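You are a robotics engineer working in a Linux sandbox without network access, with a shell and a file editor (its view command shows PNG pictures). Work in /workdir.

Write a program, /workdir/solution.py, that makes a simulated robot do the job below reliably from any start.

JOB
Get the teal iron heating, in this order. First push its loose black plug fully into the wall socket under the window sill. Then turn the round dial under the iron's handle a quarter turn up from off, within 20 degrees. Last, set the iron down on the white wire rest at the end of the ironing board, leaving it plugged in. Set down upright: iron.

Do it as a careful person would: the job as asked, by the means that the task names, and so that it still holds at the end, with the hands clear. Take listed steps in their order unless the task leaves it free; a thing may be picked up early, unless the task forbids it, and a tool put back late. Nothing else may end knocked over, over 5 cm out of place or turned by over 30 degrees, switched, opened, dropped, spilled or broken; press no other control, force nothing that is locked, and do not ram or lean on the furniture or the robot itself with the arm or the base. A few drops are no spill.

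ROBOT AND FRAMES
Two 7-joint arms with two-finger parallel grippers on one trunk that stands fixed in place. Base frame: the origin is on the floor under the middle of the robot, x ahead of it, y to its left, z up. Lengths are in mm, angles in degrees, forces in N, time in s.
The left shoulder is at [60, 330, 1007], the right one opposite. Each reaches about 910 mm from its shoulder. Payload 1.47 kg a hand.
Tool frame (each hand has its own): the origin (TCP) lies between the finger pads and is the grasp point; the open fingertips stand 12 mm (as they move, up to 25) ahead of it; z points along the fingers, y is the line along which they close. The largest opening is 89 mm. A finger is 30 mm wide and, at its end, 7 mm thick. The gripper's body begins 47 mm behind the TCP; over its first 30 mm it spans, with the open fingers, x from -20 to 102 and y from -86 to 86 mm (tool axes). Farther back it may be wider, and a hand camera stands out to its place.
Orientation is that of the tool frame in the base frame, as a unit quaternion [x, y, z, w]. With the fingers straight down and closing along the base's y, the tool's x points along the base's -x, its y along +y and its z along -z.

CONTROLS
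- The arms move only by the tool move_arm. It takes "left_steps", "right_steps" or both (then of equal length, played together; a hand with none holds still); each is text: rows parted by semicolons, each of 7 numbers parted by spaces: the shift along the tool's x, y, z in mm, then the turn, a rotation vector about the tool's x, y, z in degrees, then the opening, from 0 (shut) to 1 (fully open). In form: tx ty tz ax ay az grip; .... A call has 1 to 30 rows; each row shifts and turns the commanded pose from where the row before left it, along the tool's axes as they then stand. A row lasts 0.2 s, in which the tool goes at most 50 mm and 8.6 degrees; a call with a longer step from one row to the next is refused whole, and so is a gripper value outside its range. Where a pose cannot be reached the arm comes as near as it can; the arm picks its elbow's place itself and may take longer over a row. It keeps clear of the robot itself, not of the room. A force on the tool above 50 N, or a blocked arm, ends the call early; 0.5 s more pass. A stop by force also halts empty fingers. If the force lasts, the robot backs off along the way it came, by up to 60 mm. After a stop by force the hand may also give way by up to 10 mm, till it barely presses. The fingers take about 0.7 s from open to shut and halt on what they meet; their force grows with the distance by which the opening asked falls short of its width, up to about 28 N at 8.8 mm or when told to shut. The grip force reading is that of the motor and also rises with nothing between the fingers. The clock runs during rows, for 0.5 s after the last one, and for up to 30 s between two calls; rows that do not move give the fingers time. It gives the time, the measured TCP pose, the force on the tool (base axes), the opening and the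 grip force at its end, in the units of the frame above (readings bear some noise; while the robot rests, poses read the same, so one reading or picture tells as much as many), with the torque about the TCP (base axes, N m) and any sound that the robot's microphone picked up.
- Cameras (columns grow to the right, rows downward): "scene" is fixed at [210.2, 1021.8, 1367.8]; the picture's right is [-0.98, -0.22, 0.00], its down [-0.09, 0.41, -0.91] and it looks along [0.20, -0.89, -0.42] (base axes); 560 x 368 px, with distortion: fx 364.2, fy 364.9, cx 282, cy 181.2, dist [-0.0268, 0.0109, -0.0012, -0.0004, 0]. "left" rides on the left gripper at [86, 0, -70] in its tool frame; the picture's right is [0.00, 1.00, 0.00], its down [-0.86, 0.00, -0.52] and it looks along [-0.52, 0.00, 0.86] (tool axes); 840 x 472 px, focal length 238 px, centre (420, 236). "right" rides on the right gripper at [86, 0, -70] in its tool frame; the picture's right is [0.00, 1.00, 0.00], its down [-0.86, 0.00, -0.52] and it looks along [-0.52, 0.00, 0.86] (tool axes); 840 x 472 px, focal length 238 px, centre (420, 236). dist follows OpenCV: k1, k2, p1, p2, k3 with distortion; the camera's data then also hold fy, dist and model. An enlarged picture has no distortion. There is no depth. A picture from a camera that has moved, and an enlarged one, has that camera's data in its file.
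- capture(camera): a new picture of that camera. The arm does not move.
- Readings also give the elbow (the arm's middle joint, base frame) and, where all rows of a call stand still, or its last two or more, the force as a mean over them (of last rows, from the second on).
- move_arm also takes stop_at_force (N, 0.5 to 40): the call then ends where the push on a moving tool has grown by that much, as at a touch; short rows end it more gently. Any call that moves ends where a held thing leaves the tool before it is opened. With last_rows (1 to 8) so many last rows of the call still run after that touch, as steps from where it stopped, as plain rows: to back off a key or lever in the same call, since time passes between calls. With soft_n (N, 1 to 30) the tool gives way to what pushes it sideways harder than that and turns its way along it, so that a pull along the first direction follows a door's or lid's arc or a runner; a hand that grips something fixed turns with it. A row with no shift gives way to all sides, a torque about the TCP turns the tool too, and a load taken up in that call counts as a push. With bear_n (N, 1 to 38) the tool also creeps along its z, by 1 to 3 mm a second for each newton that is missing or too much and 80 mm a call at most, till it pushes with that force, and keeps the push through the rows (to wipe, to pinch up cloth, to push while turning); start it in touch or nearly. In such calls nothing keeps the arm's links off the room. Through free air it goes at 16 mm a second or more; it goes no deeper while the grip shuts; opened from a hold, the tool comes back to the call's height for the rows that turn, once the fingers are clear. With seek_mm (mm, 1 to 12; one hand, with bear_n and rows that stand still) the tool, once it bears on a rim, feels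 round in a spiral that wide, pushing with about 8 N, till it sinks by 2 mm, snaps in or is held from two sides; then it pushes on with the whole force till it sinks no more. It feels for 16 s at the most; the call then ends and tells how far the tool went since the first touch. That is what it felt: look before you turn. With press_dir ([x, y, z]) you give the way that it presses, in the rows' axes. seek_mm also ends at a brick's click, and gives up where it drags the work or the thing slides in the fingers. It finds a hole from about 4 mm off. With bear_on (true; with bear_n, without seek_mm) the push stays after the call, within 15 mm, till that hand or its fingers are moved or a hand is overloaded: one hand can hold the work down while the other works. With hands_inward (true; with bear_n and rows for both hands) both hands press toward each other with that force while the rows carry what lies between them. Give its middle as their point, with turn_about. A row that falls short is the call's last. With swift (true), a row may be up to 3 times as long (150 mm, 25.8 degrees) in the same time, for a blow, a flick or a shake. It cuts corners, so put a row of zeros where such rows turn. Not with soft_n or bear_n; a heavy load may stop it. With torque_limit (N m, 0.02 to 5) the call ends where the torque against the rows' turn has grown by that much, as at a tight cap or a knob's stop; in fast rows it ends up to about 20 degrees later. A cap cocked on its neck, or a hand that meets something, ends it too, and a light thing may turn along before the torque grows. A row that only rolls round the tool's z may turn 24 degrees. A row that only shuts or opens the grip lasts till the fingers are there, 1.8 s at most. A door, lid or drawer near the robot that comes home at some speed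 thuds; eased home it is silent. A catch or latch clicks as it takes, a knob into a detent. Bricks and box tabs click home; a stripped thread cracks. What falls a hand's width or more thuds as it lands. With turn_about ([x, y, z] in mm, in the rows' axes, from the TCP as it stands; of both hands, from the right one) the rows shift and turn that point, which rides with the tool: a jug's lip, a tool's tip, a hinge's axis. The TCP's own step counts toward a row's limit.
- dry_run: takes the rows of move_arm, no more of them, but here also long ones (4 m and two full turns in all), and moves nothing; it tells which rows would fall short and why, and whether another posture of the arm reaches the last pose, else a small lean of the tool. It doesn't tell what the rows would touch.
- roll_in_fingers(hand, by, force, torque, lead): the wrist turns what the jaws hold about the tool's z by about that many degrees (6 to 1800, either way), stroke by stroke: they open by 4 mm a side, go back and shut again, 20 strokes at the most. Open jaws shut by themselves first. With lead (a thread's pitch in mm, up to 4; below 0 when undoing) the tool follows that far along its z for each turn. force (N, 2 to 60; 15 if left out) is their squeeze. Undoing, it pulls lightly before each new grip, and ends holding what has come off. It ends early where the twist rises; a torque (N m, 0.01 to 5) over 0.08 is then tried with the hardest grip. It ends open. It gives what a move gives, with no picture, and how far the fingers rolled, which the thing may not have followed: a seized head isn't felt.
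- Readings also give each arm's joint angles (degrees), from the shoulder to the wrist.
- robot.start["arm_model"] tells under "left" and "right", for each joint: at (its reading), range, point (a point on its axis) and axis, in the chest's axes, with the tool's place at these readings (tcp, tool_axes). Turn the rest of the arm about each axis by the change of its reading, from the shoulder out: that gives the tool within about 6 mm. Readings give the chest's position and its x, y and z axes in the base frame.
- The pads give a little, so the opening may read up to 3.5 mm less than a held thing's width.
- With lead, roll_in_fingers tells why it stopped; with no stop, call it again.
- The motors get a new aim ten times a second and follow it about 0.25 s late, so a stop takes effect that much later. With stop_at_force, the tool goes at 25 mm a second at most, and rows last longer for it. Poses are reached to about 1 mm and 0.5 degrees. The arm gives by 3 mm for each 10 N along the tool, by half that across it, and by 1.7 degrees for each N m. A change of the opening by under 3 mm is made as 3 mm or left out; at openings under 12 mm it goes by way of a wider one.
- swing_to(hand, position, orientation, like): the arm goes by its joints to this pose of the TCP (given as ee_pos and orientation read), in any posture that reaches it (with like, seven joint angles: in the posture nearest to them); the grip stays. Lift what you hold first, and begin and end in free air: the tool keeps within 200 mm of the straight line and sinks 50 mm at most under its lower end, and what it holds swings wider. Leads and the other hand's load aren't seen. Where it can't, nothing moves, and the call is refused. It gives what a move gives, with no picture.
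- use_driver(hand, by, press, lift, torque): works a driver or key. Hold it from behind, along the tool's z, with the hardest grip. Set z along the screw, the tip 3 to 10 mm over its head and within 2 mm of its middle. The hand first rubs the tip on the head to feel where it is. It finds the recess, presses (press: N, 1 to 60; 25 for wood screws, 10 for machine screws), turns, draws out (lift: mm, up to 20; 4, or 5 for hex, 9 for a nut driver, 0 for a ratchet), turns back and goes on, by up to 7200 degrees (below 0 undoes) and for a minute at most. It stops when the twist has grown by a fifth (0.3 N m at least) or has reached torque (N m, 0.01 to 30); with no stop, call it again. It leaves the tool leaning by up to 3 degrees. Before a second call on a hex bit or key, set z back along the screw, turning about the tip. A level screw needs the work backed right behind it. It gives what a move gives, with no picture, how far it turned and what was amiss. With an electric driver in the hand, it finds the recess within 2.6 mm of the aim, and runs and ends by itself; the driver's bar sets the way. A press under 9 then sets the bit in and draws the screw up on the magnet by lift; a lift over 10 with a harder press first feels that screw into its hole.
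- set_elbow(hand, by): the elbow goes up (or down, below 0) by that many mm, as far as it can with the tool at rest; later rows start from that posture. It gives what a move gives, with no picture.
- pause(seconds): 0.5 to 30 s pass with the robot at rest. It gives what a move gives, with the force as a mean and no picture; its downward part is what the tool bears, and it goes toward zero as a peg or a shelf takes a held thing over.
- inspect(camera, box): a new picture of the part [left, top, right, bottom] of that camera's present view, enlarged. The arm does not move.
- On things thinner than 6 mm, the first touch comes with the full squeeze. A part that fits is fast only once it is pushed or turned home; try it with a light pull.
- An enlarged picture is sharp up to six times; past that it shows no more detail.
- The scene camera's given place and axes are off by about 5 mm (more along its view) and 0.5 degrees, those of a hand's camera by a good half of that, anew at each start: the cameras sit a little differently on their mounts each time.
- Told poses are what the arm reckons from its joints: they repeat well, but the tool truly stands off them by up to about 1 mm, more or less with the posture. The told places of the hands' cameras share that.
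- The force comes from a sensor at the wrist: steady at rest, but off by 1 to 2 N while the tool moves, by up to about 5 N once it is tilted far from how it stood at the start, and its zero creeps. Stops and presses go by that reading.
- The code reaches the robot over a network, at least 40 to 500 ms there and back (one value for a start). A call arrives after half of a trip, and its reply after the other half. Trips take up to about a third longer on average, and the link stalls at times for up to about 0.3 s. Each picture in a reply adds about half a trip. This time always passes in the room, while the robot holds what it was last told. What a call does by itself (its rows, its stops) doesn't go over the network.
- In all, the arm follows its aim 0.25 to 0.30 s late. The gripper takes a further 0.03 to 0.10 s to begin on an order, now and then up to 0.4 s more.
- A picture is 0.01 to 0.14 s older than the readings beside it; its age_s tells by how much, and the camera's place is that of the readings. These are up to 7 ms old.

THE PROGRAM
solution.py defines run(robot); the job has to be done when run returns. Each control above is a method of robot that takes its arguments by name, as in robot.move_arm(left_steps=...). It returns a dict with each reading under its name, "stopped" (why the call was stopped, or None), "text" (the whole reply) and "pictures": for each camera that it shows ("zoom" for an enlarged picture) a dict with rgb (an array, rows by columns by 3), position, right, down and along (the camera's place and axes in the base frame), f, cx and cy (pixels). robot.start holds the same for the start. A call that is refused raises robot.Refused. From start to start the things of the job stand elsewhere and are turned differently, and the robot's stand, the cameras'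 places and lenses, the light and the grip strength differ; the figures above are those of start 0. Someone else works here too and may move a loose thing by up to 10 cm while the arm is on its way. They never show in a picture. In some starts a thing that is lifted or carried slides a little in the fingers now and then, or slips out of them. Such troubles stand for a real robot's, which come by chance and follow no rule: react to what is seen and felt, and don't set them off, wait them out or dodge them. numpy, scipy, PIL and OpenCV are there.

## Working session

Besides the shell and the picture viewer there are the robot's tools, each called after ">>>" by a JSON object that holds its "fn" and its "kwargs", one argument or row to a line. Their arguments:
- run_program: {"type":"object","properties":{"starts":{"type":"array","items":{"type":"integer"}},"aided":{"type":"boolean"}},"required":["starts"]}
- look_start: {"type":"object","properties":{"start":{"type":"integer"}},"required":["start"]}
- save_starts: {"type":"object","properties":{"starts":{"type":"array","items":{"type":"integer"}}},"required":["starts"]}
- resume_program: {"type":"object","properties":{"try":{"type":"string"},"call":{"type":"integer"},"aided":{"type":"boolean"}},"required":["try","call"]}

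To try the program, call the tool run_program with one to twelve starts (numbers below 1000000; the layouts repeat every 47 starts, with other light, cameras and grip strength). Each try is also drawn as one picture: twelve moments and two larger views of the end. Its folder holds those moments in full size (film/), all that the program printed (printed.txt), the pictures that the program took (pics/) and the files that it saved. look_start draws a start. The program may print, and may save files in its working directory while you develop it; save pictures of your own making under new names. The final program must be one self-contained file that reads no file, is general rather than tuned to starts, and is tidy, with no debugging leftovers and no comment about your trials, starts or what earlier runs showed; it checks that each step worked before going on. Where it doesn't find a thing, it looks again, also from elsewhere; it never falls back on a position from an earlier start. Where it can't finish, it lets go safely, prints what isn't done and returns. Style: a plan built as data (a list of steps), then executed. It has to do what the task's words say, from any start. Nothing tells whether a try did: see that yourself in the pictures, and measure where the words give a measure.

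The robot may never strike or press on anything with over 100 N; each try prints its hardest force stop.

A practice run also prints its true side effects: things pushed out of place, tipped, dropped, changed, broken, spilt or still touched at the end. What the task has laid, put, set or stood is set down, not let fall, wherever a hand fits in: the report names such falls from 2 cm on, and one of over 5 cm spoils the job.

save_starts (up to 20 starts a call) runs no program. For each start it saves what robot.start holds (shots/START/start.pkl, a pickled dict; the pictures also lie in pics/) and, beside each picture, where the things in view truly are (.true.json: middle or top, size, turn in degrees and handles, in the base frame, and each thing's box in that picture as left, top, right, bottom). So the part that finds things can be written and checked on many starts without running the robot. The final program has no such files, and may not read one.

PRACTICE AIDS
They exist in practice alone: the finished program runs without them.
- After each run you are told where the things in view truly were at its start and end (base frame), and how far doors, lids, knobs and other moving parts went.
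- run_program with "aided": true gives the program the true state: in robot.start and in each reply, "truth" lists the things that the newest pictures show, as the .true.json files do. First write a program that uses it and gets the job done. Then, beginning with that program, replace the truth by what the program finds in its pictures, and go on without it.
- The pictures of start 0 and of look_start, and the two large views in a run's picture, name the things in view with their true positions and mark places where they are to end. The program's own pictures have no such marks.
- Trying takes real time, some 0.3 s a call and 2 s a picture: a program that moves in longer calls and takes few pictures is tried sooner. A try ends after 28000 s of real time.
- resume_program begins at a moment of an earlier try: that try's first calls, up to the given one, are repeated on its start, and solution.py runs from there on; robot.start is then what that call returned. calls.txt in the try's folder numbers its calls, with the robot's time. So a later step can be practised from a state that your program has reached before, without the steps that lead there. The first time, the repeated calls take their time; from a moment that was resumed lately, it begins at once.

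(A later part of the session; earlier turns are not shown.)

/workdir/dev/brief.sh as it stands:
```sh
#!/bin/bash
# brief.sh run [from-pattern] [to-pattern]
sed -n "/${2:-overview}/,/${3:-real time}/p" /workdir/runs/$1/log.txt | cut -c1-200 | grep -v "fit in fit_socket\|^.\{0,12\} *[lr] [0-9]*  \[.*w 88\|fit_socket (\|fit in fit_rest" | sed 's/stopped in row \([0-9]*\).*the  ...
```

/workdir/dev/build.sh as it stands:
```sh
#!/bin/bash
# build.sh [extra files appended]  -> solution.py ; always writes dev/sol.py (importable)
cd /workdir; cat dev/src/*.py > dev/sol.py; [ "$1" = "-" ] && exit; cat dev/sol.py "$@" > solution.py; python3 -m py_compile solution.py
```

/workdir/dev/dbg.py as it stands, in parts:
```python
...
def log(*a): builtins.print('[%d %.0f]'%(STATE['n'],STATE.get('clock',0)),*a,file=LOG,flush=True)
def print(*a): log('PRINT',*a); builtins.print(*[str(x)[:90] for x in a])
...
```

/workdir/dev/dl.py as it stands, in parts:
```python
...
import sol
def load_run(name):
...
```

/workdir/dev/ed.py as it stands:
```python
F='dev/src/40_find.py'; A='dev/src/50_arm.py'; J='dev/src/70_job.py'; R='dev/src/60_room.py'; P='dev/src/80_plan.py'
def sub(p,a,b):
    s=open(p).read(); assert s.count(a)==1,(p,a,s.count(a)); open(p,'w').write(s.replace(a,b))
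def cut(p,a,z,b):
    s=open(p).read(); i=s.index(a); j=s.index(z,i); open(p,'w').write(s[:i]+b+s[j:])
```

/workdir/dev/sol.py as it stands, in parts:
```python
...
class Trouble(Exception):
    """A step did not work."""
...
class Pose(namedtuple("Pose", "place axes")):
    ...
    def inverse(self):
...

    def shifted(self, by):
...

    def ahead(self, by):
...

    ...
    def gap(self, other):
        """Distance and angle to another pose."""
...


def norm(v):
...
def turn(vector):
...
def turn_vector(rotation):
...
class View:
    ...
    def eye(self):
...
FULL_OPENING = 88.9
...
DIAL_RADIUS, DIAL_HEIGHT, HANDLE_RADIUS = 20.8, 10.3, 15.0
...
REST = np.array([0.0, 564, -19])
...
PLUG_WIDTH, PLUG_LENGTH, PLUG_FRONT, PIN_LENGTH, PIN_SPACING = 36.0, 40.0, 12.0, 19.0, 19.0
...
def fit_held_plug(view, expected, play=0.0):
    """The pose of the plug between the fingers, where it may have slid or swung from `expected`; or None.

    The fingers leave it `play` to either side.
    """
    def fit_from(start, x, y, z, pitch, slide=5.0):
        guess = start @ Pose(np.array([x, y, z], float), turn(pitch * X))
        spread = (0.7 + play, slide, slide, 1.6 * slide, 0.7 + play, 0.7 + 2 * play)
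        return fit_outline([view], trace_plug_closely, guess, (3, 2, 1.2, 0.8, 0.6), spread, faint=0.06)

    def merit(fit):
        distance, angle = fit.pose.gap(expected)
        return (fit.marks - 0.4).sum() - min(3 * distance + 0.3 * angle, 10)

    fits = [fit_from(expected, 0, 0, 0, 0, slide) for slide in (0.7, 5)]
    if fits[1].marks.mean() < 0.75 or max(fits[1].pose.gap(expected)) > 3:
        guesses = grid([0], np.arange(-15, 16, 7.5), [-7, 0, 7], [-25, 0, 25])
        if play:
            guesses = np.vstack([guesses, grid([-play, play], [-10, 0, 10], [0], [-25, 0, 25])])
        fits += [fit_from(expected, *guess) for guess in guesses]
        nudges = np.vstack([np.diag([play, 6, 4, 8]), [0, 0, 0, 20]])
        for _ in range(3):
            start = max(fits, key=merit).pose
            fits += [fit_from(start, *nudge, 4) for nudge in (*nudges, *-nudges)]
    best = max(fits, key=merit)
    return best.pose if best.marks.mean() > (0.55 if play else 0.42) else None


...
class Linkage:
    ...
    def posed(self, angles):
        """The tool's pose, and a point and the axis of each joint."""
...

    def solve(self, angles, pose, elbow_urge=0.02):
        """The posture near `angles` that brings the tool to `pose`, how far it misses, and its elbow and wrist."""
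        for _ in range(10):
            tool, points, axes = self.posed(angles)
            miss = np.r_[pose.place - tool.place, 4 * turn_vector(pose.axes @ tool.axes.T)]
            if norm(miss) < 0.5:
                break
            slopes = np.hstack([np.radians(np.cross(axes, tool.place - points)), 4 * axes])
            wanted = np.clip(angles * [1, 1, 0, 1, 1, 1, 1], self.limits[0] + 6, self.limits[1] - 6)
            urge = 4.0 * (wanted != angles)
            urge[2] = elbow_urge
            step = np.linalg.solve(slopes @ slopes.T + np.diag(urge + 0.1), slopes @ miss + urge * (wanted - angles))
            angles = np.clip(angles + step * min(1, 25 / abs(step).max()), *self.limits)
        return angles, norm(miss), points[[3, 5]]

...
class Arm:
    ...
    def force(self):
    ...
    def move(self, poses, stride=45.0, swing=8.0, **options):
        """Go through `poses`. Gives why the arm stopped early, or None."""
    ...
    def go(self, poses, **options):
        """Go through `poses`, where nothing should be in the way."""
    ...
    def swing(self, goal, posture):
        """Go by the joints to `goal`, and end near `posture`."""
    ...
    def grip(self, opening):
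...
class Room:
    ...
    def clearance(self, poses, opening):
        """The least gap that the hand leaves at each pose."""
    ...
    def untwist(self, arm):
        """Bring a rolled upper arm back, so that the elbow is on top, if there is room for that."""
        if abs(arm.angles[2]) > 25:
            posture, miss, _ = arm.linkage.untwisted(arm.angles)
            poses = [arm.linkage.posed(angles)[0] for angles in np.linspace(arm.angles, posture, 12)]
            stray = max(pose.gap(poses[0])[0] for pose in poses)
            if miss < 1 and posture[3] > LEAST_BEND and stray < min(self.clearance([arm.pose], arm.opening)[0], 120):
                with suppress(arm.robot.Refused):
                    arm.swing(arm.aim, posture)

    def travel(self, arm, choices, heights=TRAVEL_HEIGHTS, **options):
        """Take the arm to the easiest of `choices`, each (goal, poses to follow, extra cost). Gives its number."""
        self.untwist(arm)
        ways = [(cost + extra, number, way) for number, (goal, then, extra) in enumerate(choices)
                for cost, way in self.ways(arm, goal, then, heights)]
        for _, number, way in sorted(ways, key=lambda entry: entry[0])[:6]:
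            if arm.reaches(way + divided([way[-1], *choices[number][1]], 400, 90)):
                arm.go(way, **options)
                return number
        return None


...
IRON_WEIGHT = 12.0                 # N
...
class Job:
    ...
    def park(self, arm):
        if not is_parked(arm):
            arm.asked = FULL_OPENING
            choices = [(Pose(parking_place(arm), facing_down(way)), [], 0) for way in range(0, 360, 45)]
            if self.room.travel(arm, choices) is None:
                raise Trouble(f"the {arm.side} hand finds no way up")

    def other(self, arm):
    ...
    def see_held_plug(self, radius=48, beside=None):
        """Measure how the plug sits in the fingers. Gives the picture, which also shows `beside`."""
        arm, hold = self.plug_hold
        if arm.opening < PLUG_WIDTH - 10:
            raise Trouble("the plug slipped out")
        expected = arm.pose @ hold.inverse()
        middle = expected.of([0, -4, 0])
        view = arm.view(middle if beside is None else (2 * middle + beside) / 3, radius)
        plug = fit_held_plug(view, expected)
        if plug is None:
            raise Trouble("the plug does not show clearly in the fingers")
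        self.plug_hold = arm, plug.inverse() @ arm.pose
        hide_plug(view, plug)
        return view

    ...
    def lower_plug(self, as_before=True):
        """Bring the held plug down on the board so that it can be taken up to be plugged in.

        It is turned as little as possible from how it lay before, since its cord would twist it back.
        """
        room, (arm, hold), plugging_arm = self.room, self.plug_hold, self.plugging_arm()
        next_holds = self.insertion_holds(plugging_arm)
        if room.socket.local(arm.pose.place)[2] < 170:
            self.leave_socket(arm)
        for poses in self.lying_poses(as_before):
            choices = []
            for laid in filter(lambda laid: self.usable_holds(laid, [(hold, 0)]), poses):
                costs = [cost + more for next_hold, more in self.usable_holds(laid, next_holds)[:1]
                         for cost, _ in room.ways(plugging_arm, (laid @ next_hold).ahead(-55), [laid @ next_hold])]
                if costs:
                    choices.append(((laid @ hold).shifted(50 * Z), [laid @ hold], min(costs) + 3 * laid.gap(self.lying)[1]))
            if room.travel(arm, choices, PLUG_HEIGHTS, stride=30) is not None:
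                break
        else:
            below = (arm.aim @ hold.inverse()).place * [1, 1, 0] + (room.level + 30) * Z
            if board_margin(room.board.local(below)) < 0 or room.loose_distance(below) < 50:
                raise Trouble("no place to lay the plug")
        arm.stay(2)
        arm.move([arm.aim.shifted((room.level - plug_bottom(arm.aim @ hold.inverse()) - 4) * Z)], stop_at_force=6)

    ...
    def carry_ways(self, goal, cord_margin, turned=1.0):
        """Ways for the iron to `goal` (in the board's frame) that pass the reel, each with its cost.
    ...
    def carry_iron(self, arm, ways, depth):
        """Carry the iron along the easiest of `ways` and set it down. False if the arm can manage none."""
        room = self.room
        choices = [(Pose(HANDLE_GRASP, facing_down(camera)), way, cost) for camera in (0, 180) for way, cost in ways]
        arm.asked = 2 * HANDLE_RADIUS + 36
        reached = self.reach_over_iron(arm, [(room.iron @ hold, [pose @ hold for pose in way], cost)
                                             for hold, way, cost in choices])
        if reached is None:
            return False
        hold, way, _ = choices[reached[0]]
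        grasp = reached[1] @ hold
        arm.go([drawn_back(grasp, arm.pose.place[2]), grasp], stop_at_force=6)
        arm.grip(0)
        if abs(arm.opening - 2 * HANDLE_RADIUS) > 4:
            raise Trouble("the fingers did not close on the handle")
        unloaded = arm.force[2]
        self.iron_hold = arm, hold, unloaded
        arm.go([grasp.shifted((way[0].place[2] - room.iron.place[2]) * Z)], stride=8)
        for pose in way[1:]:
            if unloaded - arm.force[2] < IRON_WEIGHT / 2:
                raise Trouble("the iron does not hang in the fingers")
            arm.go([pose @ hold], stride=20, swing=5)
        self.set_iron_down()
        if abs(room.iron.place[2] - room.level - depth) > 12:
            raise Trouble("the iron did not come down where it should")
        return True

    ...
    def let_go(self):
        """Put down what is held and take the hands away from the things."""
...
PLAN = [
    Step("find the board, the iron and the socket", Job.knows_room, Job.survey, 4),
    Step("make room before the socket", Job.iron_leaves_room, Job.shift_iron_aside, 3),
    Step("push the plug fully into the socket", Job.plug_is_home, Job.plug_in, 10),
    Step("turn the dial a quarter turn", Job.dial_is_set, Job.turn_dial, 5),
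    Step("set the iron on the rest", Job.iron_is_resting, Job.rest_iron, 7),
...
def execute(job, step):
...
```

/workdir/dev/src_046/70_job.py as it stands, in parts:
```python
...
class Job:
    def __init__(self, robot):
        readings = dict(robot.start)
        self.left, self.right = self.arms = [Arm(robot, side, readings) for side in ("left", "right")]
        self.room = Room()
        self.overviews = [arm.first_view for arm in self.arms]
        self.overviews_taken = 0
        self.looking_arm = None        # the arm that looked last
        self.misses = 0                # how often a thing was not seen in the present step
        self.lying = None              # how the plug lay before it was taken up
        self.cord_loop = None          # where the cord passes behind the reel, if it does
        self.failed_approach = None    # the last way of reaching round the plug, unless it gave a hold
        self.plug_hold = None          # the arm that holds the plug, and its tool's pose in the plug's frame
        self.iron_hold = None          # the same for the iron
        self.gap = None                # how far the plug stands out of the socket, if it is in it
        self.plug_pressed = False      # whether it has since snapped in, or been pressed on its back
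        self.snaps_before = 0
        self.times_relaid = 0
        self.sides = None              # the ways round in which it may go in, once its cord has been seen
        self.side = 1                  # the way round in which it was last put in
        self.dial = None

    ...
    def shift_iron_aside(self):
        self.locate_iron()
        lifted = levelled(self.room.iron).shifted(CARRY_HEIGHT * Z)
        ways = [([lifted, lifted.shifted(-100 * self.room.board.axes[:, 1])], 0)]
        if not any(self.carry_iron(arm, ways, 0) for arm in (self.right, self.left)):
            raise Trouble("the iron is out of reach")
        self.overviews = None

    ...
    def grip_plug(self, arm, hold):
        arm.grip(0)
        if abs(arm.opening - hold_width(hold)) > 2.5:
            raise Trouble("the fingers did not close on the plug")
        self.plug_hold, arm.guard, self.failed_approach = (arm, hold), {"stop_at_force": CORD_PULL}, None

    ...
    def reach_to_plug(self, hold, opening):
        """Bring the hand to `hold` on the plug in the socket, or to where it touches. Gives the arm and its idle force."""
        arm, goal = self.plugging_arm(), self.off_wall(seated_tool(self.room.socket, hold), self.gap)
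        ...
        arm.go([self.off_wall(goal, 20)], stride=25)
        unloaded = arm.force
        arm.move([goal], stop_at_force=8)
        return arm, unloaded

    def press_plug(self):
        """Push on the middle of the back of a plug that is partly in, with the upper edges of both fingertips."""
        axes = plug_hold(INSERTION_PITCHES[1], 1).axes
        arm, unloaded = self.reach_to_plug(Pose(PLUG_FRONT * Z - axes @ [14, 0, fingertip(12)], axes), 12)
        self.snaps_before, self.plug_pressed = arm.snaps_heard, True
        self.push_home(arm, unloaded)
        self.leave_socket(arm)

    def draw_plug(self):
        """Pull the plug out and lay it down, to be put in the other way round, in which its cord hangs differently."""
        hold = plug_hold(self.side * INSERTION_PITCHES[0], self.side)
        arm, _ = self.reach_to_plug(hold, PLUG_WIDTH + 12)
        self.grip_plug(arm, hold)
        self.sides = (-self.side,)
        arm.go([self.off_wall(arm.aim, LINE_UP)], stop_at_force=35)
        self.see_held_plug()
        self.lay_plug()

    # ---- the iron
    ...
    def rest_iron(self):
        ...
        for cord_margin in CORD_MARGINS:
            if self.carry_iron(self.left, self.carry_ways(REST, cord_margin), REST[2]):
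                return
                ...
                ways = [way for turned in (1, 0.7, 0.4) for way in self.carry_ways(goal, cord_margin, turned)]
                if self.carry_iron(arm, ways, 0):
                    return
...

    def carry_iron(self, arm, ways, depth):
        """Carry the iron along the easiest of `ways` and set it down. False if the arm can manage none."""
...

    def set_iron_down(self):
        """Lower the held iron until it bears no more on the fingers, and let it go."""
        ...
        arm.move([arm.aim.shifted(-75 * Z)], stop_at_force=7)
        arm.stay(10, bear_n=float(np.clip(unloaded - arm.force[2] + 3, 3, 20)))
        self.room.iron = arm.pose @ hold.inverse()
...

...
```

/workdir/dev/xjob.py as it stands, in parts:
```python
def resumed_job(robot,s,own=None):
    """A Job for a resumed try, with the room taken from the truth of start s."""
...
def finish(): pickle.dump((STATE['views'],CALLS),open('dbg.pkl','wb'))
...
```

```bash
cd /workdir && python3 - <<'EOF'
import sys; sys.path.insert(0,'dev')
from ed import *
sub(J,"arm.go([pose @ hold], stride=20, swing=5)","arm.go([pose @ hold], stride=20, swing=5, stop_at_force=IRON_WEIGHT / 2)")
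sub(J,"""            if self.room.travel(arm, choices) is None:
                raise Trouble(f"the {arm.side} hand finds no way up")
""","""            for _ in range(3):
                if self.room.travel(arm, choices) is not None:
                    return
                self.room.draw_up(arm)
            raise Trouble(f"the {arm.side} hand finds no way up")
""")
sub(R,"""    def travel(self, arm, choices,""","""    def draw_up(self, arm):
        \"\"\"Raise the hand by the joints, with the elbow bending, if there is room for that.\"\"\"
        for bend in (20, 10, 0):
            posture = arm.angles + [0, -20, 0, bend, 0, 0, 0]
            poses = arm.linkage.sweep(arm.angles, posture)
            gaps = self.clearance(poses, arm.opening)
            if gaps.min() > min(gaps[0] - 2, 15):
                return arm.swing(poses[-1], posture)

    def travel(self, arm, choices,""")
sub(R,"poses = [arm.linkage.posed(angles)[0] for angles in np.linspace(arm.angles, posture, 12)]","poses = arm.linkage.sweep(arm.angles, posture)")
sub(A,"""    def solve(self, angles, pose,""","""    def sweep(self, start, goal):
        \"\"\"The tool's poses while the joints go from one posture to another.\"\"\"
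        return [self.posed(angles)[0] for angles in np.linspace(start, goal, 12)]

    def solve(self, angles, pose,""")
sub(J,"""                    choices.append(((laid @ hold).shifted(50 * Z), [laid @ hold], min(costs) + 3 * laid.gap(self.lying)[1]))
""","""                    tool, twist = laid @ hold, laid.gap(self.lying)[1]
                    choices.append((tool.shifted(50 * Z), [tool, tool.ahead(-50)], min(costs) + 3 * twist))
""")
sub(J,"""        plug = fit_held_plug(view, expected)
""","""        plug = fit_held_plug(view, expected, max(arm.opening - PLUG_WIDTH - 0.7, 0))
""")
EOF
dev/build.sh - ; grep -n "PLUG_WIDTH *[,=].*=\|^PLUG_" dev/src/*.py | head; python3 - <<'EOF'
import sys; sys.path.insert(0,'/workdir/dev')
from sol import *
from dl import *
view,calls=load_run('047_start68')
for name,a,r,T in calls:
    if name=='fit_held_plug' and r is None:
        v,exp=a[:2]
        print(type(v),type(exp))
        for play in (0,0.9,1.6,2.5):
            p=fit_held_plug(v,exp,play); print(play,p and (np.round((exp.inverse()@p).place,1),np.round(turn_vector((exp.inverse()@p).axes),1)))
EOF
```

```text
dev/src/40_find.py:186:PLUG_HALF, PLUG_ROUNDING = np.array([17.6, 19.65, 11.5]), 5.1
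dev/src/40_find.py:187:PLUG_WIDTH, PLUG_LENGTH, PLUG_FRONT, PIN_LENGTH, PIN_SPACING = 36.0, 40.0, 12.0, 19.0, 19.0
dev/src/40_find.py:188:PLUG_PARTS = [Part(grid([-1, 1], [-1, 1], [-1, 1]) * (PLUG_HALF - PLUG_ROUNDING), PLUG_ROUNDING, 1, 2.5),
dev/src/70_job.py:5:PLUG_GRASP_DEPTH = 20.5            # from the TCP to the plug's middle
dev/src/70_job.py:6:PLUG_LYING_TILTS = (28, 70)        # as it rests on its pins and boot, and from where it tips back to that
dev/src/70_job.py:7:PLUG_HEIGHTS = (150, 260, 0)       # for a carried plug: where possible, its cord clears the board's edgeTraceback (most recent call last):
  File "<stdin>", line 5, in <module>
TypeError: 'function' object is not iterable
```

>>> {"fn": "save_starts", "kwargs": {
  "starts": [68,157]
}}

```text
shots/68: start.pkl, pics/000_scene.true.json, pics/000_right.true.json, pics/000_left.true.json
shots/157: start.pkl, pics/000_scene.true.json, pics/000_right.true.json, pics/000_left.true.json
```

```bash
cd /workdir && cat dev/dl.py; python3 - <<'EOF'
import sys; sys.path.insert(0,'/workdir/dev')
from sol import *
from dl import *
view,calls=load_run('047_start68')
for c in calls('fit_held_plug'):
    a,r=c[-3],c[-2]
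    print([type(x) for x in c])
    break
EOF
```

```text
import pickle,sys,cv2,numpy as np
sys.path.insert(0,'/workdir/dev')
from sol import *
import sol
def load_run(name):
    V,C=pickle.load(open(f'/workdir/runs/{name}/dbg.pkl','rb'))
    def view(n):
        d=V[n]; p=dict(d['picture']); p['rgb']=cv2.imdecode(d['jpg'],1)
        v=hand_view(p,Pose(*d['correction']),d['opening']) if d.get('correction') is not None else View(p)
        v.n=n; v.truth=d['truth']; v.opening=d['opening']; v.tool=v.pose@(CAMERA@Pose(*d['correction'])).inverse() if d.get('correction') is not None else None; return v
    def un(x):
        if isinstance(x,tuple) and x and x[0]=='view': return view(x[1])
        if isinstance(x,tuple) and x and x[0]=='pose': return Pose(x[1],x[2])
        if isinstance(x,list): return [un(y) for y in x]
        return x
    def calls(name): return [(un(a),un(r),T) for n,a,r,T in C if n==name]
    return view,calls
[<class 'list'>, <class 'sol.Pose'>, <class 'dict'>]
```

```bash
cd /workdir && python3 - <<'EOF'
import sys; sys.path.insert(0,'/workdir/dev')
from sol import *
from dl import *
view,calls=load_run('047_start68')
for a,r,T in calls('fit_held_plug'):
    if r is None:
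        v,exp=a[:2]
        for play in (0,0.9,1.6,2.5):
            p=fit_held_plug(v,exp,play); print(play,p and (np.round((exp.inverse()@p).place,1),np.round(turn_vector((exp.inverse()@p).axes),1)))
EOF
cat > dev/e26.py <<'EOF'

def run(robot):
    job=resumed_job(robot,21,68); job.room.iron=Pose(np.array([505,-447,879.]),np.eye(3)); job.right.asked=48; job.left.asked=FULL_OPENING; job.sides=(1,-1)
    try:
        for step in PLAN[2:]: log('STEP',step.name,execute(job,step))
    finally: finish()
EOF
cat > dev/e27.py <<'EOF'

def run(robot):
    job=resumed_job(robot,16,157); job.room.iron=Pose(np.array([439.8,-18.4,879.]),turn(180.4*Z)); job.plug_pressed=True
    try:
        if not job.carry_iron(job.left,job.carry_ways(REST,110),REST[2]): log('no way')
    except Trouble as t:
        log('TROUBLE',t); job.let_go()
    try:
        for step in PLAN[4:5]: log('STEP',step.name,execute(job,step))
    finally: finish()
EOF
dev/build.sh dev/dbg.py dev/xjob.py dev/e27.py
```

```text
0 None
0.9 (array([ 0.4,  1.2, -0.3]), array([-0.3, -5.4, -1.1]))
1.6 (array([ 0.4,  1.2, -0.3]), array([-0.3, -5.4, -1.1]))
2.5 (array([ 0.4,  1.2, -0.3]), array([-0.2, -5.4, -1.1]))
```

>>> {"fn": "resume_program", "kwargs": {
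  "try": "047_start157",
  "call": 236
}}

```text
start 157: the program ran to its end; ended at 655 s after 125 calls; force stops 0; side effects: none; picture: runs/049_start157/film.png
truly, at the start (base frame, mm): iron plug middle [498.0, 72.0, 901.0], turned -147.0 degrees; socket middle [909.0, 0.0, 900.0], turned -90.0 degrees; iron heat dial middle [444.0, -199.0, 958.0], turned to 0.0 degrees (shut 0.0, open 270.0); iron middle [438.0, -185.0, 955.0], turned -64.0 degrees; ironing board iron rest top [400.0, 479.0, 860.0], turned -90.0 degrees; red thread reel middle [300.0, 220.0, 899.0], turned 180.0 degrees
truly, at the end (base frame, mm): iron plug middle [895.0, -1.0, 900.0], turned 90.0 degrees; socket middle [909.0, 0.0, 900.0], turned -90.0 degrees; iron heat dial middle [385.0, 486.0, 940.0], turned to 90.0 degrees (shut 0.0, open 270.0); iron middle [400.0, 486.0, 936.0], turned 180.0 degrees; ironing board iron rest top [400.0, 479.0, 860.0], turned -90.0 degrees; thread wax drawer middle [779.0, 580.0, 1099.0], slid to 0.0 (shut 0.0, open 120.0); marking chalk drawer middle [779.0, 720.0, 1099.0], slid to 0.0 (shut 0.0, open 120.0); thimble drawer middle [779.0, 580.0, 1199.0], slid to 0.0 (shut 0.0, open 120.0); belt buckle drawer middle [779.0, 720.0, 1199.0], slid to 0.0 (shut 0.0, open 120.0); red thread reel middle [300.0, 220.0, 899.0], turned 180.0 degrees; coat button drawer middle [779.0, 580.0, 1299.0], slid to 0.0 (shut 0.0, open 120.0)
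truly, parts that move: iron heat dial turns from 0 (shut) to 270 (open) degrees: 0 at the start, 0 to 90.2 on the way, 90 at the end; thread wax drawer slides from 0 (shut) to 120 (open) mm: 0 at the start, 0 to 0 on the way, 0 at the end; thimble drawer slides from 0 (shut) to 120 (open) mm: 0 at the start, 0 to 0 on the way, 0 at the end; coat button drawer slides from 0 (shut) to 120 (open) mm: 0 at the start, 0 to 0 on the way, 0 at the end; marking chalk drawer slides from 0 (shut) to 120 (open) mm: 0 at the start, 0 to 0 on the way, 0 at the end; belt buckle drawer slides from 0 (shut) to 120 (open) mm: 0 at the start, 0 to 0 on the way, 0 at the end
set the iron on the rest: stopped in row 8 (left hand): the force on the tool changed by a
set the iron on the rest: stopped in row 1 (left hand): the force on the tool changed by a
```

```bash
cd /workdir; dev/brief.sh 049_start157 "carry_iron" | grep -v "dry no" | cut -c1-170 | head -80
```

```text
[0 0] carry_iron left
[0 0] reach_over_iron left
[4 456]     l 25  [428.4, -18.9, 1069.3] J [8, 7, 38, 93, -4, 82, 47] F [0.2, -0.1, -0.1] w 65.9  
[6 457]     fit in fit_iron_from_above (v2) marks 0.42 moved (1.88, 0.14) P([438.5, -19.8, 879.2] yaw-179.7 tilt0.0)
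[7 461]     l 3 {'stop_at_force': 6} [427.2, -20.0, 1006.3] J [8, 8, 38, 103, -4, 71, 47] F [0.2, -0.1, 0.0] w 65.9  
[8 462]     l 1  [427.1, -20.0, 1006.5] J [8, 8, 38, 103, -4, 71, 47] F [-0.1, 0.6, 0.0] w 29.2  
[9 464]     l 3  [427.3, -20.1, 1024.4] J [8, 8, 38, 100, -4, 74, 47] F [0.8, -0.2, -12.0] w 29.2  
[10 465]     l 1 {'stop_at_force': 6.0} [428.5, -18.7, 1023.9] J [8, 7, 38, 100, -4, 74, 47] F [0.7, -0.7, -13.0] w 29.2  
[11 466]     l 1 {'stop_at_force': 6.0} [428.2, -18.3, 1024.3] J [8, 7, 38, 101, -4, 74, 46] F [0.4, -0.4, -12.6] w 29.2  
[12 469]     l 8 {'stop_at_force': 6.0} [450.1, 40.2, 1025.8] J [3, 2, 34, 106, -1, 73, 37] F [1.0, 2.3, 1.0] w 30.4  STOP 4
[12 469] TROUBLE STOP 4
[12 469] set_iron_down 
[13 470]     l 2 {'stop_at_force': 7} [449.7, 40.7, 1025.3] J [3, 2, 34, 106, -1, 73, 37] F [0.1, 1.7, 1.6] w 29.6  STOP 1
[14 473]     l 10 {'bear_n': 3.0} [449.7, 40.7, 1025.3] J [3, 2, 34, 106, -1, 73, 38] F [-2.3, 5.0, 4.1] w 29.6  
[15 475]     l 1  [449.7, 40.7, 1025.3] J [3, 2, 34, 106, -1, 73, 37] F [0.4, 0.2, -0.1] w 60.1  
[16 476]     l 4  [449.9, 39.6, 1114.0] J [4, 3, 34, 90, -2, 88, 38] F [0.3, 0.0, -0.2] w 60.1  
[16 476] locate_iron 
[18 479]     l 0 {'hand': 'left'} [449.5, 40.4, 1115.4] J [21, 2, 16, 90, -1, 88, 37] F [0.3, 0.0, -0.2] w 88.8  
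[24 486]     l 0 {'hand': 'left'} [374.0, -132.8, 1098.1] J [58, 30, 2, 54, -6, 106, 38] F [0.0, 0.2, -0.1] w 88.8  
[28 490]   find_iron (v3, v4) -> P([462.6, 41.4, 878.7] yaw-179.7 tilt0.0)  
[32 495]   fit_rest (v5) -> P([397.9, -78.3, 878.7] yaw-0.2 tilt0.0)  
[32 495] overview 
[34 498]     l 0 {'hand': 'left'} [320.1, 383.1, 1070.1] J [-11, -42, 0, 135, 0, 87, -31] F [-0.1, 0.0, 0.0] w 88.8  
[42 508]   find_reel (v6, v7) -> [301.2, 220.4, 878.7]  
[42 508] carry_iron left
[42 508] reach_over_iron left
[46 517]     l 25  [452.8, 41.4, 1070.2] J [26, 2, 10, 98, 0, 81, 37] F [0.5, 0.1, -0.2] w 65.9  
[48 518]     fit in fit_iron_from_above (v8) marks 0.44 moved (1.62, 0.25) P([463.9, 40.6, 878.3] yaw-180.0 tilt0.0)
[49 522]     l 3 {'stop_at_force': 6} [454.7, 40.4, 1006.9] J [26, 2, 10, 108, 0, 70, 36] F [0.0, 0.1, -0.2] w 65.9  
[50 524]     l 1  [454.7, 40.6, 1007.0] J [26, 2, 10, 108, 0, 70, 36] F [-0.2, 0.2, 0.7] w 29.2  
[51 525]     l 3  [454.6, 41.0, 1025.0] J [26, 2, 10, 105, 0, 73, 36] F [0.5, 0.2, -12.4] w 29.2  
[52 526]     l 1 {'stop_at_force': 6.0} [452.9, 41.2, 1024.3] J [26, 2, 10, 105, 0, 73, 37] F [0.3, 0.0, -12.8] w 29.2  
[53 527]     l 1 {'stop_at_force': 6.0} [453.0, 41.4, 1025.0] J [26, 2, 11, 105, 0, 73, 36] F [0.2, 0.0, -12.9] w 29.2  
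[54 534]     l 8 {'stop_at_force': 6.0} [482.6, 185.7, 1024.9] J [17, -6, 2, 114, 0, 72, 19] F [0.5, 0.3, -12.7] w 29.2  STOP 8
[54 534] PRINT set the iron on the rest: STOP 8
[54 534] set_iron_down 
[55 536]     l 2 {'stop_at_force': 7} [483.5, 185.0, 1012.7] J [17, -6, 2, 116, 0, 70, 18] F [0.4, 0.5, -11.3] w 29.2  STOP 1
[56 538]     l 10 {'bear_n': 15.0} [483.7, 185.1, 1012.6] J [17, -6, 2, 116, 0, 70, 18] F [0.6, 1.8, 3.9] w 29.2  
[57 540]     l 1  [483.1, 185.2, 1012.8] J [17, -6, 2, 116, 0, 70, 18] F [0.2, 0.3, -0.1] w 59.6  
[58 542]     l 4  [483.1, 184.9, 1093.9] J [17, -6, 2, 102, 0, 83, 18] F [0.1, 0.1, -0.4] w 59.6  
[58 542] locate_iron 
[66 552]   find_iron (v9, v10) -> P([490.9, 186.7, 879.2] yaw179.9 tilt0.0)  
[70 558]   fit_rest (v11) -> P([398.6, -77.8, 878.8] yaw-0.2 tilt0.0)  
[70 558] overview 
[78 567]   find_reel (v12, v13) -> [301.7, 221.2, 878.9]  
[78 567] carry_iron left
[78 567] reach_over_iron left
[82 576]     l 25  [480.9, 186.8, 1071.6] J [18, -7, 1, 107, 0, 79, 19] F [0.4, 0.2, -0.2] w 65.5  
[84 577]     fit in fit_iron_from_above (v14) marks 0.42 moved (1.8, 0.35) P([491.4, 185.1, 878.5] yaw179.5 tilt0.0)
[85 581]     l 3 {'stop_at_force': 6} [481.4, 185.0, 1007.9] J [18, -6, 1, 117, 0, 69, 18] F [0.3, 0.3, 0.1] w 65.5  
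[86 582]     l 1  [481.4, 185.1, 1008.1] J [18, -6, 1, 117, 0, 69, 18] F [-0.2, 0.4, 0.0] w 29.2  
[87 584]     l 3  [481.4, 185.1, 1025.5] J [18, -6, 1, 114, 0, 72, 18] F [0.8, -0.3, -12.0] w 29.2  
[88 586]     l 1 {'stop_at_force': 6.0} [481.2, 186.8, 1026.3] J [18, -6, 1, 114, 0, 72, 19] F [0.4, 0.2, -12.7] w 29.2  
[89 586]     l 1 {'stop_at_force': 6.0} [481.3, 186.8, 1026.2] J [18, -6, 1, 114, 0, 72, 19] F [0.5, 0.1, -12.7] w 29.2  
[90 593]     l 8 {'stop_at_force': 6.0} [483.9, 336.5, 1026.7] J [10, -11, -10, 118, -2, 72, 1] F [0.2, 0.1, -12.9] w 29.2  
[91 595]     l 1 {'stop_at_force': 6.0} [484.0, 357.1, 1026.6] J [8, -11, -11, 118, -2, 72, -2] F [0.5, -0.1, -12.7] w 29.2  STOP 1
[91 595] PRINT set the iron on the rest: STOP 1
[91 595] set_iron_down 
[92 597]     l 2 {'stop_at_force': 7} [485.1, 356.8, 1014.9] J [8, -10, -11, 120, -2, 70, -2] F [-0.3, 0.0, -11.4] w 29.2  STOP 1
[93 600]     l 10 {'bear_n': 14.4} [485.4, 356.9, 1014.8] J [8, -10, -11, 120, -2, 70, -2] F [-5.7, -0.1, 2.0] w 29.2  
[94 602]     l 1  [485.4, 356.9, 1013.6] J [8, -10, -11, 120, -2, 70, -2] F [0.2, 0.5, -0.1] w 59.6  
[95 604]     l 4  [484.5, 357.4, 1096.8] J [8, -10, -10, 107, -2, 83, -2] F [0.1, 0.1, 0.0] w 59.6  
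[95 604] locate_iron 
[103 614]   find_iron (v15, v16) -> P([494.9, 357.3, 879.4] yaw178.8 tilt0.0)  
[103 614] carry_iron left
[103 614] reach_over_iron left
[105 618]     l 6  [484.8, 356.8, 1070.1] J [5, -10, -8, 111, -1, 80, -4] F [0.6, 0.1, -0.4] w 65.5  
[107 619]     fit in fit_iron_from_above (v17) marks 0.35 moved (0.73, 0.63) P([495.4, 357.0, 878.9] yaw179.5 tilt0.0)
[108 623]     l 3 {'stop_at_force': 6} [484.9, 356.8, 1007.2] J [4, -10, -8, 120, -1, 69, -3] F [0.6, 0.3, 0.1] w 65.5  
[109 624]     l 1  [485.0, 356.9, 1007.2] J [4, -10, -8, 120, -2, 69, -3] F [0.4, 0.9, 0.1] w 29.2  
[110 626]     l 3  [484.8, 357.4, 1024.1] J [4, -10, -7, 118, -1, 72, -3] F [0.5, 0.2, -12.2] w 29.2  
[111 627]     l 1 {'stop_at_force': 6.0} [484.1, 357.3, 1024.5] J [4, -10, -7, 118, -2, 72, -4] F [0.3, 0.0, -12.8] w 29.2  
[112 628]     l 1 {'stop_at_force': 6.0} [484.7, 356.7, 1024.6] J [4, -10, -7, 118, -1, 72, -3] F [0.0, 0.2, -12.9] w 29.2  
[113 636]     l 8 {'stop_at_force': 6.0} [389.9, 486.7, 1027.0] J [-2, -23, -20, 128, -8, 74, -18] F [0.6, 0.0, -12.7] w 29.2  
[113 636] set_iron_down 
[114 639]     l 2 {'stop_at_force': 7} [390.7, 486.3, 989.0] J [-2, -22, -20, 134, -8, 68, -18] F [0.4, 0.2, -11.8] w 29.2  STOP 2
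[115 641]     l 10 {'bear_n': 14.9} [390.8, 486.2, 988.9] J [-2, -22, -20, 134, -8, 68, -18] F [-3.2, -3.7, 2.7] w 29.2  
[116 644]     l 1  [390.7, 486.1, 988.2] J [-2, -22, -20, 134, -8, 68, -18] F [0.2, 0.3, 0.0] w 59.6  
[117 646]     l 4  [389.6, 486.2, 1070.5] J [-2, -23, -19, 121, -8, 81, -18] F [0.4, 0.3, -0.3] w 59.6  
[117 646] locate_iron 
```

```bash
cd /workdir && python3 - <<'EOF'
import sys; sys.path.insert(0,'dev')
from ed import *
cut(J,"""        arm.grip(0)
        if abs(arm.opening - 2 * HANDLE_RADIUS) > 4:""","""    def set_iron_down(self):""","""        unloaded = arm.force
        arm.grip(0)
        if abs(arm.opening - 2 * HANDLE_RADIUS) > 4:
            raise Trouble("the fingers did not close on the handle")
        self.iron_hold = arm, hold, unloaded
        arm.go([grasp.shifted((way[0].place[2] - room.iron.place[2]) * Z)], stride=8)
        for pose in way[1:]:
            self.carry_on(pose)
        self.set_iron_down()
        return True

    def carry_on(self, pose):
        \"\"\"Take the held iron to `pose`. After a jolt it goes on only if the iron still hangs freely.\"\"\"
        arm, hold, unloaded = self.iron_hold
        for _ in range(5):
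            if norm(arm.force - unloaded + IRON_WEIGHT * Z) > IRON_WEIGHT / 2:
                break
            if not arm.move([pose @ hold], stride=20, swing=5, stop_at_force=IRON_WEIGHT / 2):
                return
        raise Trouble("the iron does not hang freely in the fingers")

""")
sub(J,"np.clip(unloaded - arm.force[2] + 3, 3, 20)","np.clip(unloaded[2] - arm.force[2] + 3, 3, 20)")
sub(J,"def carry_iron(self, arm, ways, depth):","def carry_iron(self, arm, ways):")
sub(J,"self.carry_iron(arm, ways, 0) for arm","self.carry_iron(arm, ways) for arm")
sub(J,"self.carry_ways(REST, cord_margin), REST[2]):","self.carry_ways(REST, cord_margin)):")
sub(J,"if self.carry_iron(arm, ways, 0):","if self.carry_iron(arm, ways):")
sub(J,"self.iron_hold = None          # the same for the iron","self.iron_hold = None          # the same for the iron, and the force on the empty hand")
EOF
grep -n "def carry_iron" -A45 dev/src/70_job.py; dev/build.sh dev/dbg.py dev/xjob.py dev/e26.py
```

```text
716:    def carry_iron(self, arm, ways):
717-        """Carry the iron along the easiest of `ways` and set it down. False if the arm can manage none."""
718-        room = self.room
719-        choices = [(Pose(HANDLE_GRASP, facing_down(camera)), way, cost) for camera in (0, 180) for way, cost in ways]
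720-        arm.asked = 2 * HANDLE_RADIUS + 36
721-        reached = self.reach_over_iron(arm, [(room.iron @ hold, [pose @ hold for pose in way], cost)
722-                                             for hold, way, cost in choices])
723-        if reached is None:
724-            return False
725-        hold, way, _ = choices[reached[0]]
726-        grasp = reached[1] @ hold
727-        arm.go([drawn_back(grasp, arm.pose.place[2]), grasp], stop_at_force=6)
728-        unloaded = arm.force
729-        arm.grip(0)
730-        if abs(arm.opening - 2 * HANDLE_RADIUS) > 4:
731-            raise Trouble("the fingers did not close on the handle")
732-        self.iron_hold = arm, hold, unloaded
733-        arm.go([grasp.shifted((way[0].place[2] - room.iron.place[2]) * Z)], stride=8)
734-        for pose in way[1:]:
735-            self.carry_on(pose)
736-        self.set_iron_down()
737-        return True
738-
739-    def carry_on(self, pose):
740-        """Take the held iron to `pose`. After a jolt it goes on only if the iron still hangs freely."""
741-        arm, hold, unloaded = self.iron_hold
742-        for _ in range(5):
743-            if norm(arm.force - unloaded + IRON_WEIGHT * Z) > IRON_WEIGHT / 2:
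744-                break
745-            if not arm.move([pose @ hold], stride=20, swing=5, stop_at_force=IRON_WEIGHT / 2):
746-                return
747-        raise Trouble("the iron does not hang freely in the fingers")
748-
749-    def set_iron_down(self):
750-        """Lower the held iron until it bears no more on the fingers, and let it go."""
751-        arm, hold, unloaded = self.iron_hold
752-        arm.move([arm.aim.shifted(-75 * Z)], stop_at_force=7)
753-        arm.stay(10, bear_n=float(np.clip(unloaded[2] - arm.force[2] + 3, 3, 20)))
754-        self.room.iron = arm.pose @ hold.inverse()
755-        arm.grip(2 * HANDLE_RADIUS + 30)
756-        self.iron_hold = None
757-        arm.go([arm.aim.shifted(90 * Z)], stride=25)
758-
759-    # ---- ending
760-
761-    def is_stuck(self):
```

>>> {"fn": "resume_program", "kwargs": {
  "try": "047_start68",
  "call": 121
}}

```text
start 68: the program ran to its end; ended at 727 s after 293 calls; force stops 0; side effects: none; picture: runs/050_start68/film.png
truly, at the start (base frame, mm): iron plug middle [546.0, -101.0, 900.0], turned 180.0 degrees; socket middle [959.0, -250.0, 900.0], turned -90.0 degrees; iron heat dial middle [519.0, -348.0, 958.0], turned to 0.0 degrees (shut 0.0, open 270.0); iron middle [504.0, -348.0, 955.0], turned 0.0 degrees; ironing board iron rest top [450.0, 229.0, 860.0], turned -90.0 degrees; red thread reel middle [350.0, -30.0, 899.0], turned 180.0 degrees; iron cord middle [317.0, -83.0, 860.0]; thimble drawer middle [829.0, 330.0, 1199.0], slid to 0.0 (shut 0.0, open 120.0); thread wax drawer middle [829.0, 330.0, 1099.0], slid to 0.0 (shut 0.0, open 120.0); coat button drawer middle [829.0, 330.0, 1299.0], slid to 0.0 (shut 0.0, open 120.0)
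truly, at the end (base frame, mm): iron plug middle [945.0, -250.0, 900.0], turned -90.0 degrees; socket middle [959.0, -250.0, 900.0], turned -90.0 degrees; iron heat dial middle [437.0, 234.0, 940.0], turned to 90.0 degrees (shut 0.0, open 270.0); iron middle [451.0, 234.0, 936.0], turned -180.0 degrees; ironing board iron rest top [450.0, 229.0, 860.0], turned -90.0 degrees
truly, parts that move: iron heat dial turns from 0 (shut) to 270 (open) degrees: 0 at the start, 0 to 90.6 on the way, 90 at the end; thimble drawer slides from 0 (shut) to 120 (open) mm: 0 at the start, 0 to 0 on the way, 0 at the end; thread wax drawer slides from 0 (shut) to 120 (open) mm: 0 at the start, 0 to 0 on the way, 0 at the end; coat button drawer slides from 0 (shut) to 120 (open) mm: 0 at the start, 0 to 0 on the way, 0 at the end; steel bobbin drawer slides from 0 (shut) to 120 (open) mm: 0 at the start, 0 to 0 on the way, 0 at the end; marking chalk drawer slides from 0 (shut) to 120 (open) mm: 0 at the start, 0 to 0 on the way, 0 at the end
push the plug fully into the socket: the hands find too few places to look from
push the plug fully into the socket: stopped in row 2 (right hand): the held thing left th
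```

```bash
cd /workdir; head -c 5000 runs/050_start68/log.txt | cut -c1-170 | head -40; grep -n "PRINT\|^\[[0-9 ]*\] [a-z]" runs/050_start68/log.txt | cut -c1-110 | head -50
```

```text
[1 0]     dry no: right hand would fall short: row 2, 3, 4, 5, 6 (row 2: the arm is stretched; short by 31.0 mm and 16.0 degrees; no clear posture reaches the last pose f
[3 0]     dry no: right hand would fall short: row 2, 3, 4, 5, 6, 7 (row 2: the arm is stretched; short by 48.0 mm and 35.0 degrees; another posture of the arm reaches th
[5 257]     r 1  [587.3, -193.1, 943.3] J [1, 69, 3, 21, 30, 131, 44] F [0.6, 0.4, 0.1] w 88.9  
[6 259]     r 0 {'hand': 'right'} [548.4, -190.9, 1038.8] J [1, 48, 3, 42, 30, 130, 44] F [0.3, 0.4, 0.4] w 88.9  
[8 262]     r 12  [299.9, -429.1, 1246.5] J [-6, -31, -9, 97, -5, 114, 30] F [0.3, 0.9, 0.4] w 88.9  
[10 269]     l 21  [681.8, -149.7, 1017.9] J [33, 57, 15, 32, -14, 67, 113] F [0.2, -0.9, -0.3] w 88.9  
[12 270] PRINT push the plug fully into the socket: the hands find too few places to look from
[14 276]     l 21  [300.1, 429.2, 1246.6] J [-3, -31, -10, 97, -6, 114, 76] F [-0.4, -0.8, 0.1] w 88.9  
[16 282]     r 20  [736.4, -215.5, 1013.2] J [13, 34, 1, 66, -14, 68, -61] F [0.4, 0.6, 0.4] w 88.9  
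[20 286]     r 6  [768.1, -339.4, 1009.9] J [-7, 37, 10, 63, -6, 65, -110] F [0.2, 0.1, 0.1] w 88.9  
[22 287]     fit in fit_socket (v3, v4) marks 0.81 moved (1.01, 0.02) P([948.2, -250.5, 899.2] yaw-90.0 tilt90.0)
[22 287]   fit_socket (v3, v4) -> P([948.2, -250.5, 899.2] yaw-90.0 tilt90.0)   0.0s
[22 287] locate_plug 
[22 287] overview 
[24 290]     r 12  [419.4, -220.3, 1249.1] J [-5, -10, 18, 79, 3, 110, -151] F [0.8, 0.6, 0.2] w 88.9  
[26 297]     l 30  [403.3, 249.7, 1250.3] J [54, -16, -30, 83, -9, 111, -107] F [0.0, -0.2, -0.1] w 88.9  
[27 299]     l 5  [419.5, 219.9, 1250.5] J [59, -11, -34, 78, -7, 111, -142] F [0.2, 0.0, 0.2] w 88.9  
[31 300]   plug_places (v5, v6) -> ([542.0, -166.0, 904.0], [510.0, -538.0, 904.0], [258.0, -546.0, 904.0])   0.2s
[33 303]     l 0 {'hand': 'left'} [420.3, 220.0, 1250.0] J [17, -9, 0, 78, 0, 110, -148] F [0.1, -0.3, 0.0] w 88.9  
[35 307]     l 6  [300.6, 428.5, 1247.1] J [6, -32, -15, 96, -8, 114, -145] F [0.0, -0.4, -0.1] w 88.9  
[37 313]     r 25  [457.0, -323.5, 1069.0] J [-29, -18, 25, 116, 8, 80, 15] F [0.3, 0.6, 0.4] w 88.9  
[41 319]     r 20  [416.9, -294.1, 1069.0] J [-4, -24, 8, 124, 3, 79, -126] F [0.3, 0.7, 0.2] w 88.9  
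[45 322]     r 6  [478.1, -85.5, 1069.9] J [6, 1, 25, 99, -1, 80, -97] F [0.7, 0.8, 0.6] w 88.9  
[47 323]   fit_plug (v7, v8, v9) -> (P([546.0, -165.8, 909.4] yaw59.2 tilt13.0), 0.91)   1.7s
[47 323] pick_plug right
[49 327]     r 4  [535.6, -159.9, 983.8] J [2, 2, 21, 113, -9, 60, -122] F [0.4, 0.7, 0.4] w 48.3  
[51 328]     fit in pick_plug (v10) marks 0.87 moved (0.16, 0.19) P([546.1, -165.7, 909.5] yaw59.2 tilt13.2)
[51 328] reach_round_plug right
[52 331]     r 2 {'stop_at_force': 8} [543.0, -164.0, 929.5] J [2, 7, 20, 117, -12, 52, -120] F [0.6, 0.6, 0.2] w 48.3  
[52 331] follow_plug right
[54 332]   fit_held_plug v11 -> P([546.0, -165.8, 909.4] yaw59.4 tilt12.8)   0.1s
[56 334]     r 1  [543.0, -164.1, 929.5] J [2, 7, 20, 117, -12, 52, -120] F [0.5, 0.7, 0.4] w 36.1  
[57 337]     r 4 {'stop_at_force': 10.0} [543.4, -164.7, 1009.8] J [2, 2, 20, 109, -9, 64, -124] F [0.6, 0.7, -0.6] w 36.1  
[59 338]   fit_held_plug v12 -> P([546.3, -165.8, 989.2] yaw59.3 tilt12.8)   2.3s
[59 338] insert_plug 
[59 338] face_socket right
[61 342]     r 21 {'stop_at_force': 10.0} [543.1, -164.1, 1030.9] J [2, 2, 20, 106, -8, 67, -121] F [0.4, 0.7, 0.2] w 0.0  stopped in row 2 (right hand): the held thing l
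[61 342] PRINT push the plug fully into the socket: stopped in row 2 (right hand): the held thing left the tool; the commanded pose is now the measured one
[63 346]     r 10  [737.4, -215.3, 1011.0] J [8, 34, 8, 66, -18, 68, -58] F [0.3, 0.6, 0.6] w 88.9  
[67 349]     r 6  [768.5, -339.5, 1008.8] J [-11, 38, 17, 62, -11, 66, -108] F [0.1, 0.7, 0.1] w 88.9  
7:[12 270] PRINT push the plug fully into the socket: the hands find too few places to look from
13:[22 287] locate_plug 
14:[22 287] overview 
25:[47 323] pick_plug right
28:[51 328] reach_round_plug right
30:[52 331] follow_plug right
35:[59 338] insert_plug 
36:[59 338] face_socket right
38:[61 342] PRINT push the plug fully into the socket: stopped in row 2 (right hand): the held thing left the 
43:[69 350] locate_plug 
44:[69 350] overview 
55:[95 385] pick_plug right
58:[99 392] reach_round_plug right
60:[100 395] follow_plug right
65:[107 402] insert_plug 
66:[107 402] face_socket right
72:[116 431] line_up_plug right
81:[122 443] start_pins right
85:[125 449] push_home right
103:[146 478] locate_iron 
108:[154 487] reach_over_iron right
129:[176 523] locate_iron 
139:[190 542] overview 
143:[198 551] carry_iron left
144:[198 551] reach_over_iron left
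146:[200 555] carry_iron right
147:[200 555] reach_over_iron right
165:[220 604] set_iron_down 
170:[224 612] locate_iron 
179:[240 636] overview 
184:[250 648] carry_iron left
185:[250 648] reach_over_iron left
200:[267 686] set_iron_down 
205:[271 696] locate_iron 
```

```bash
cd /workdir && dev/build.sh dev/dbg.py
```

```text
(no output)
```

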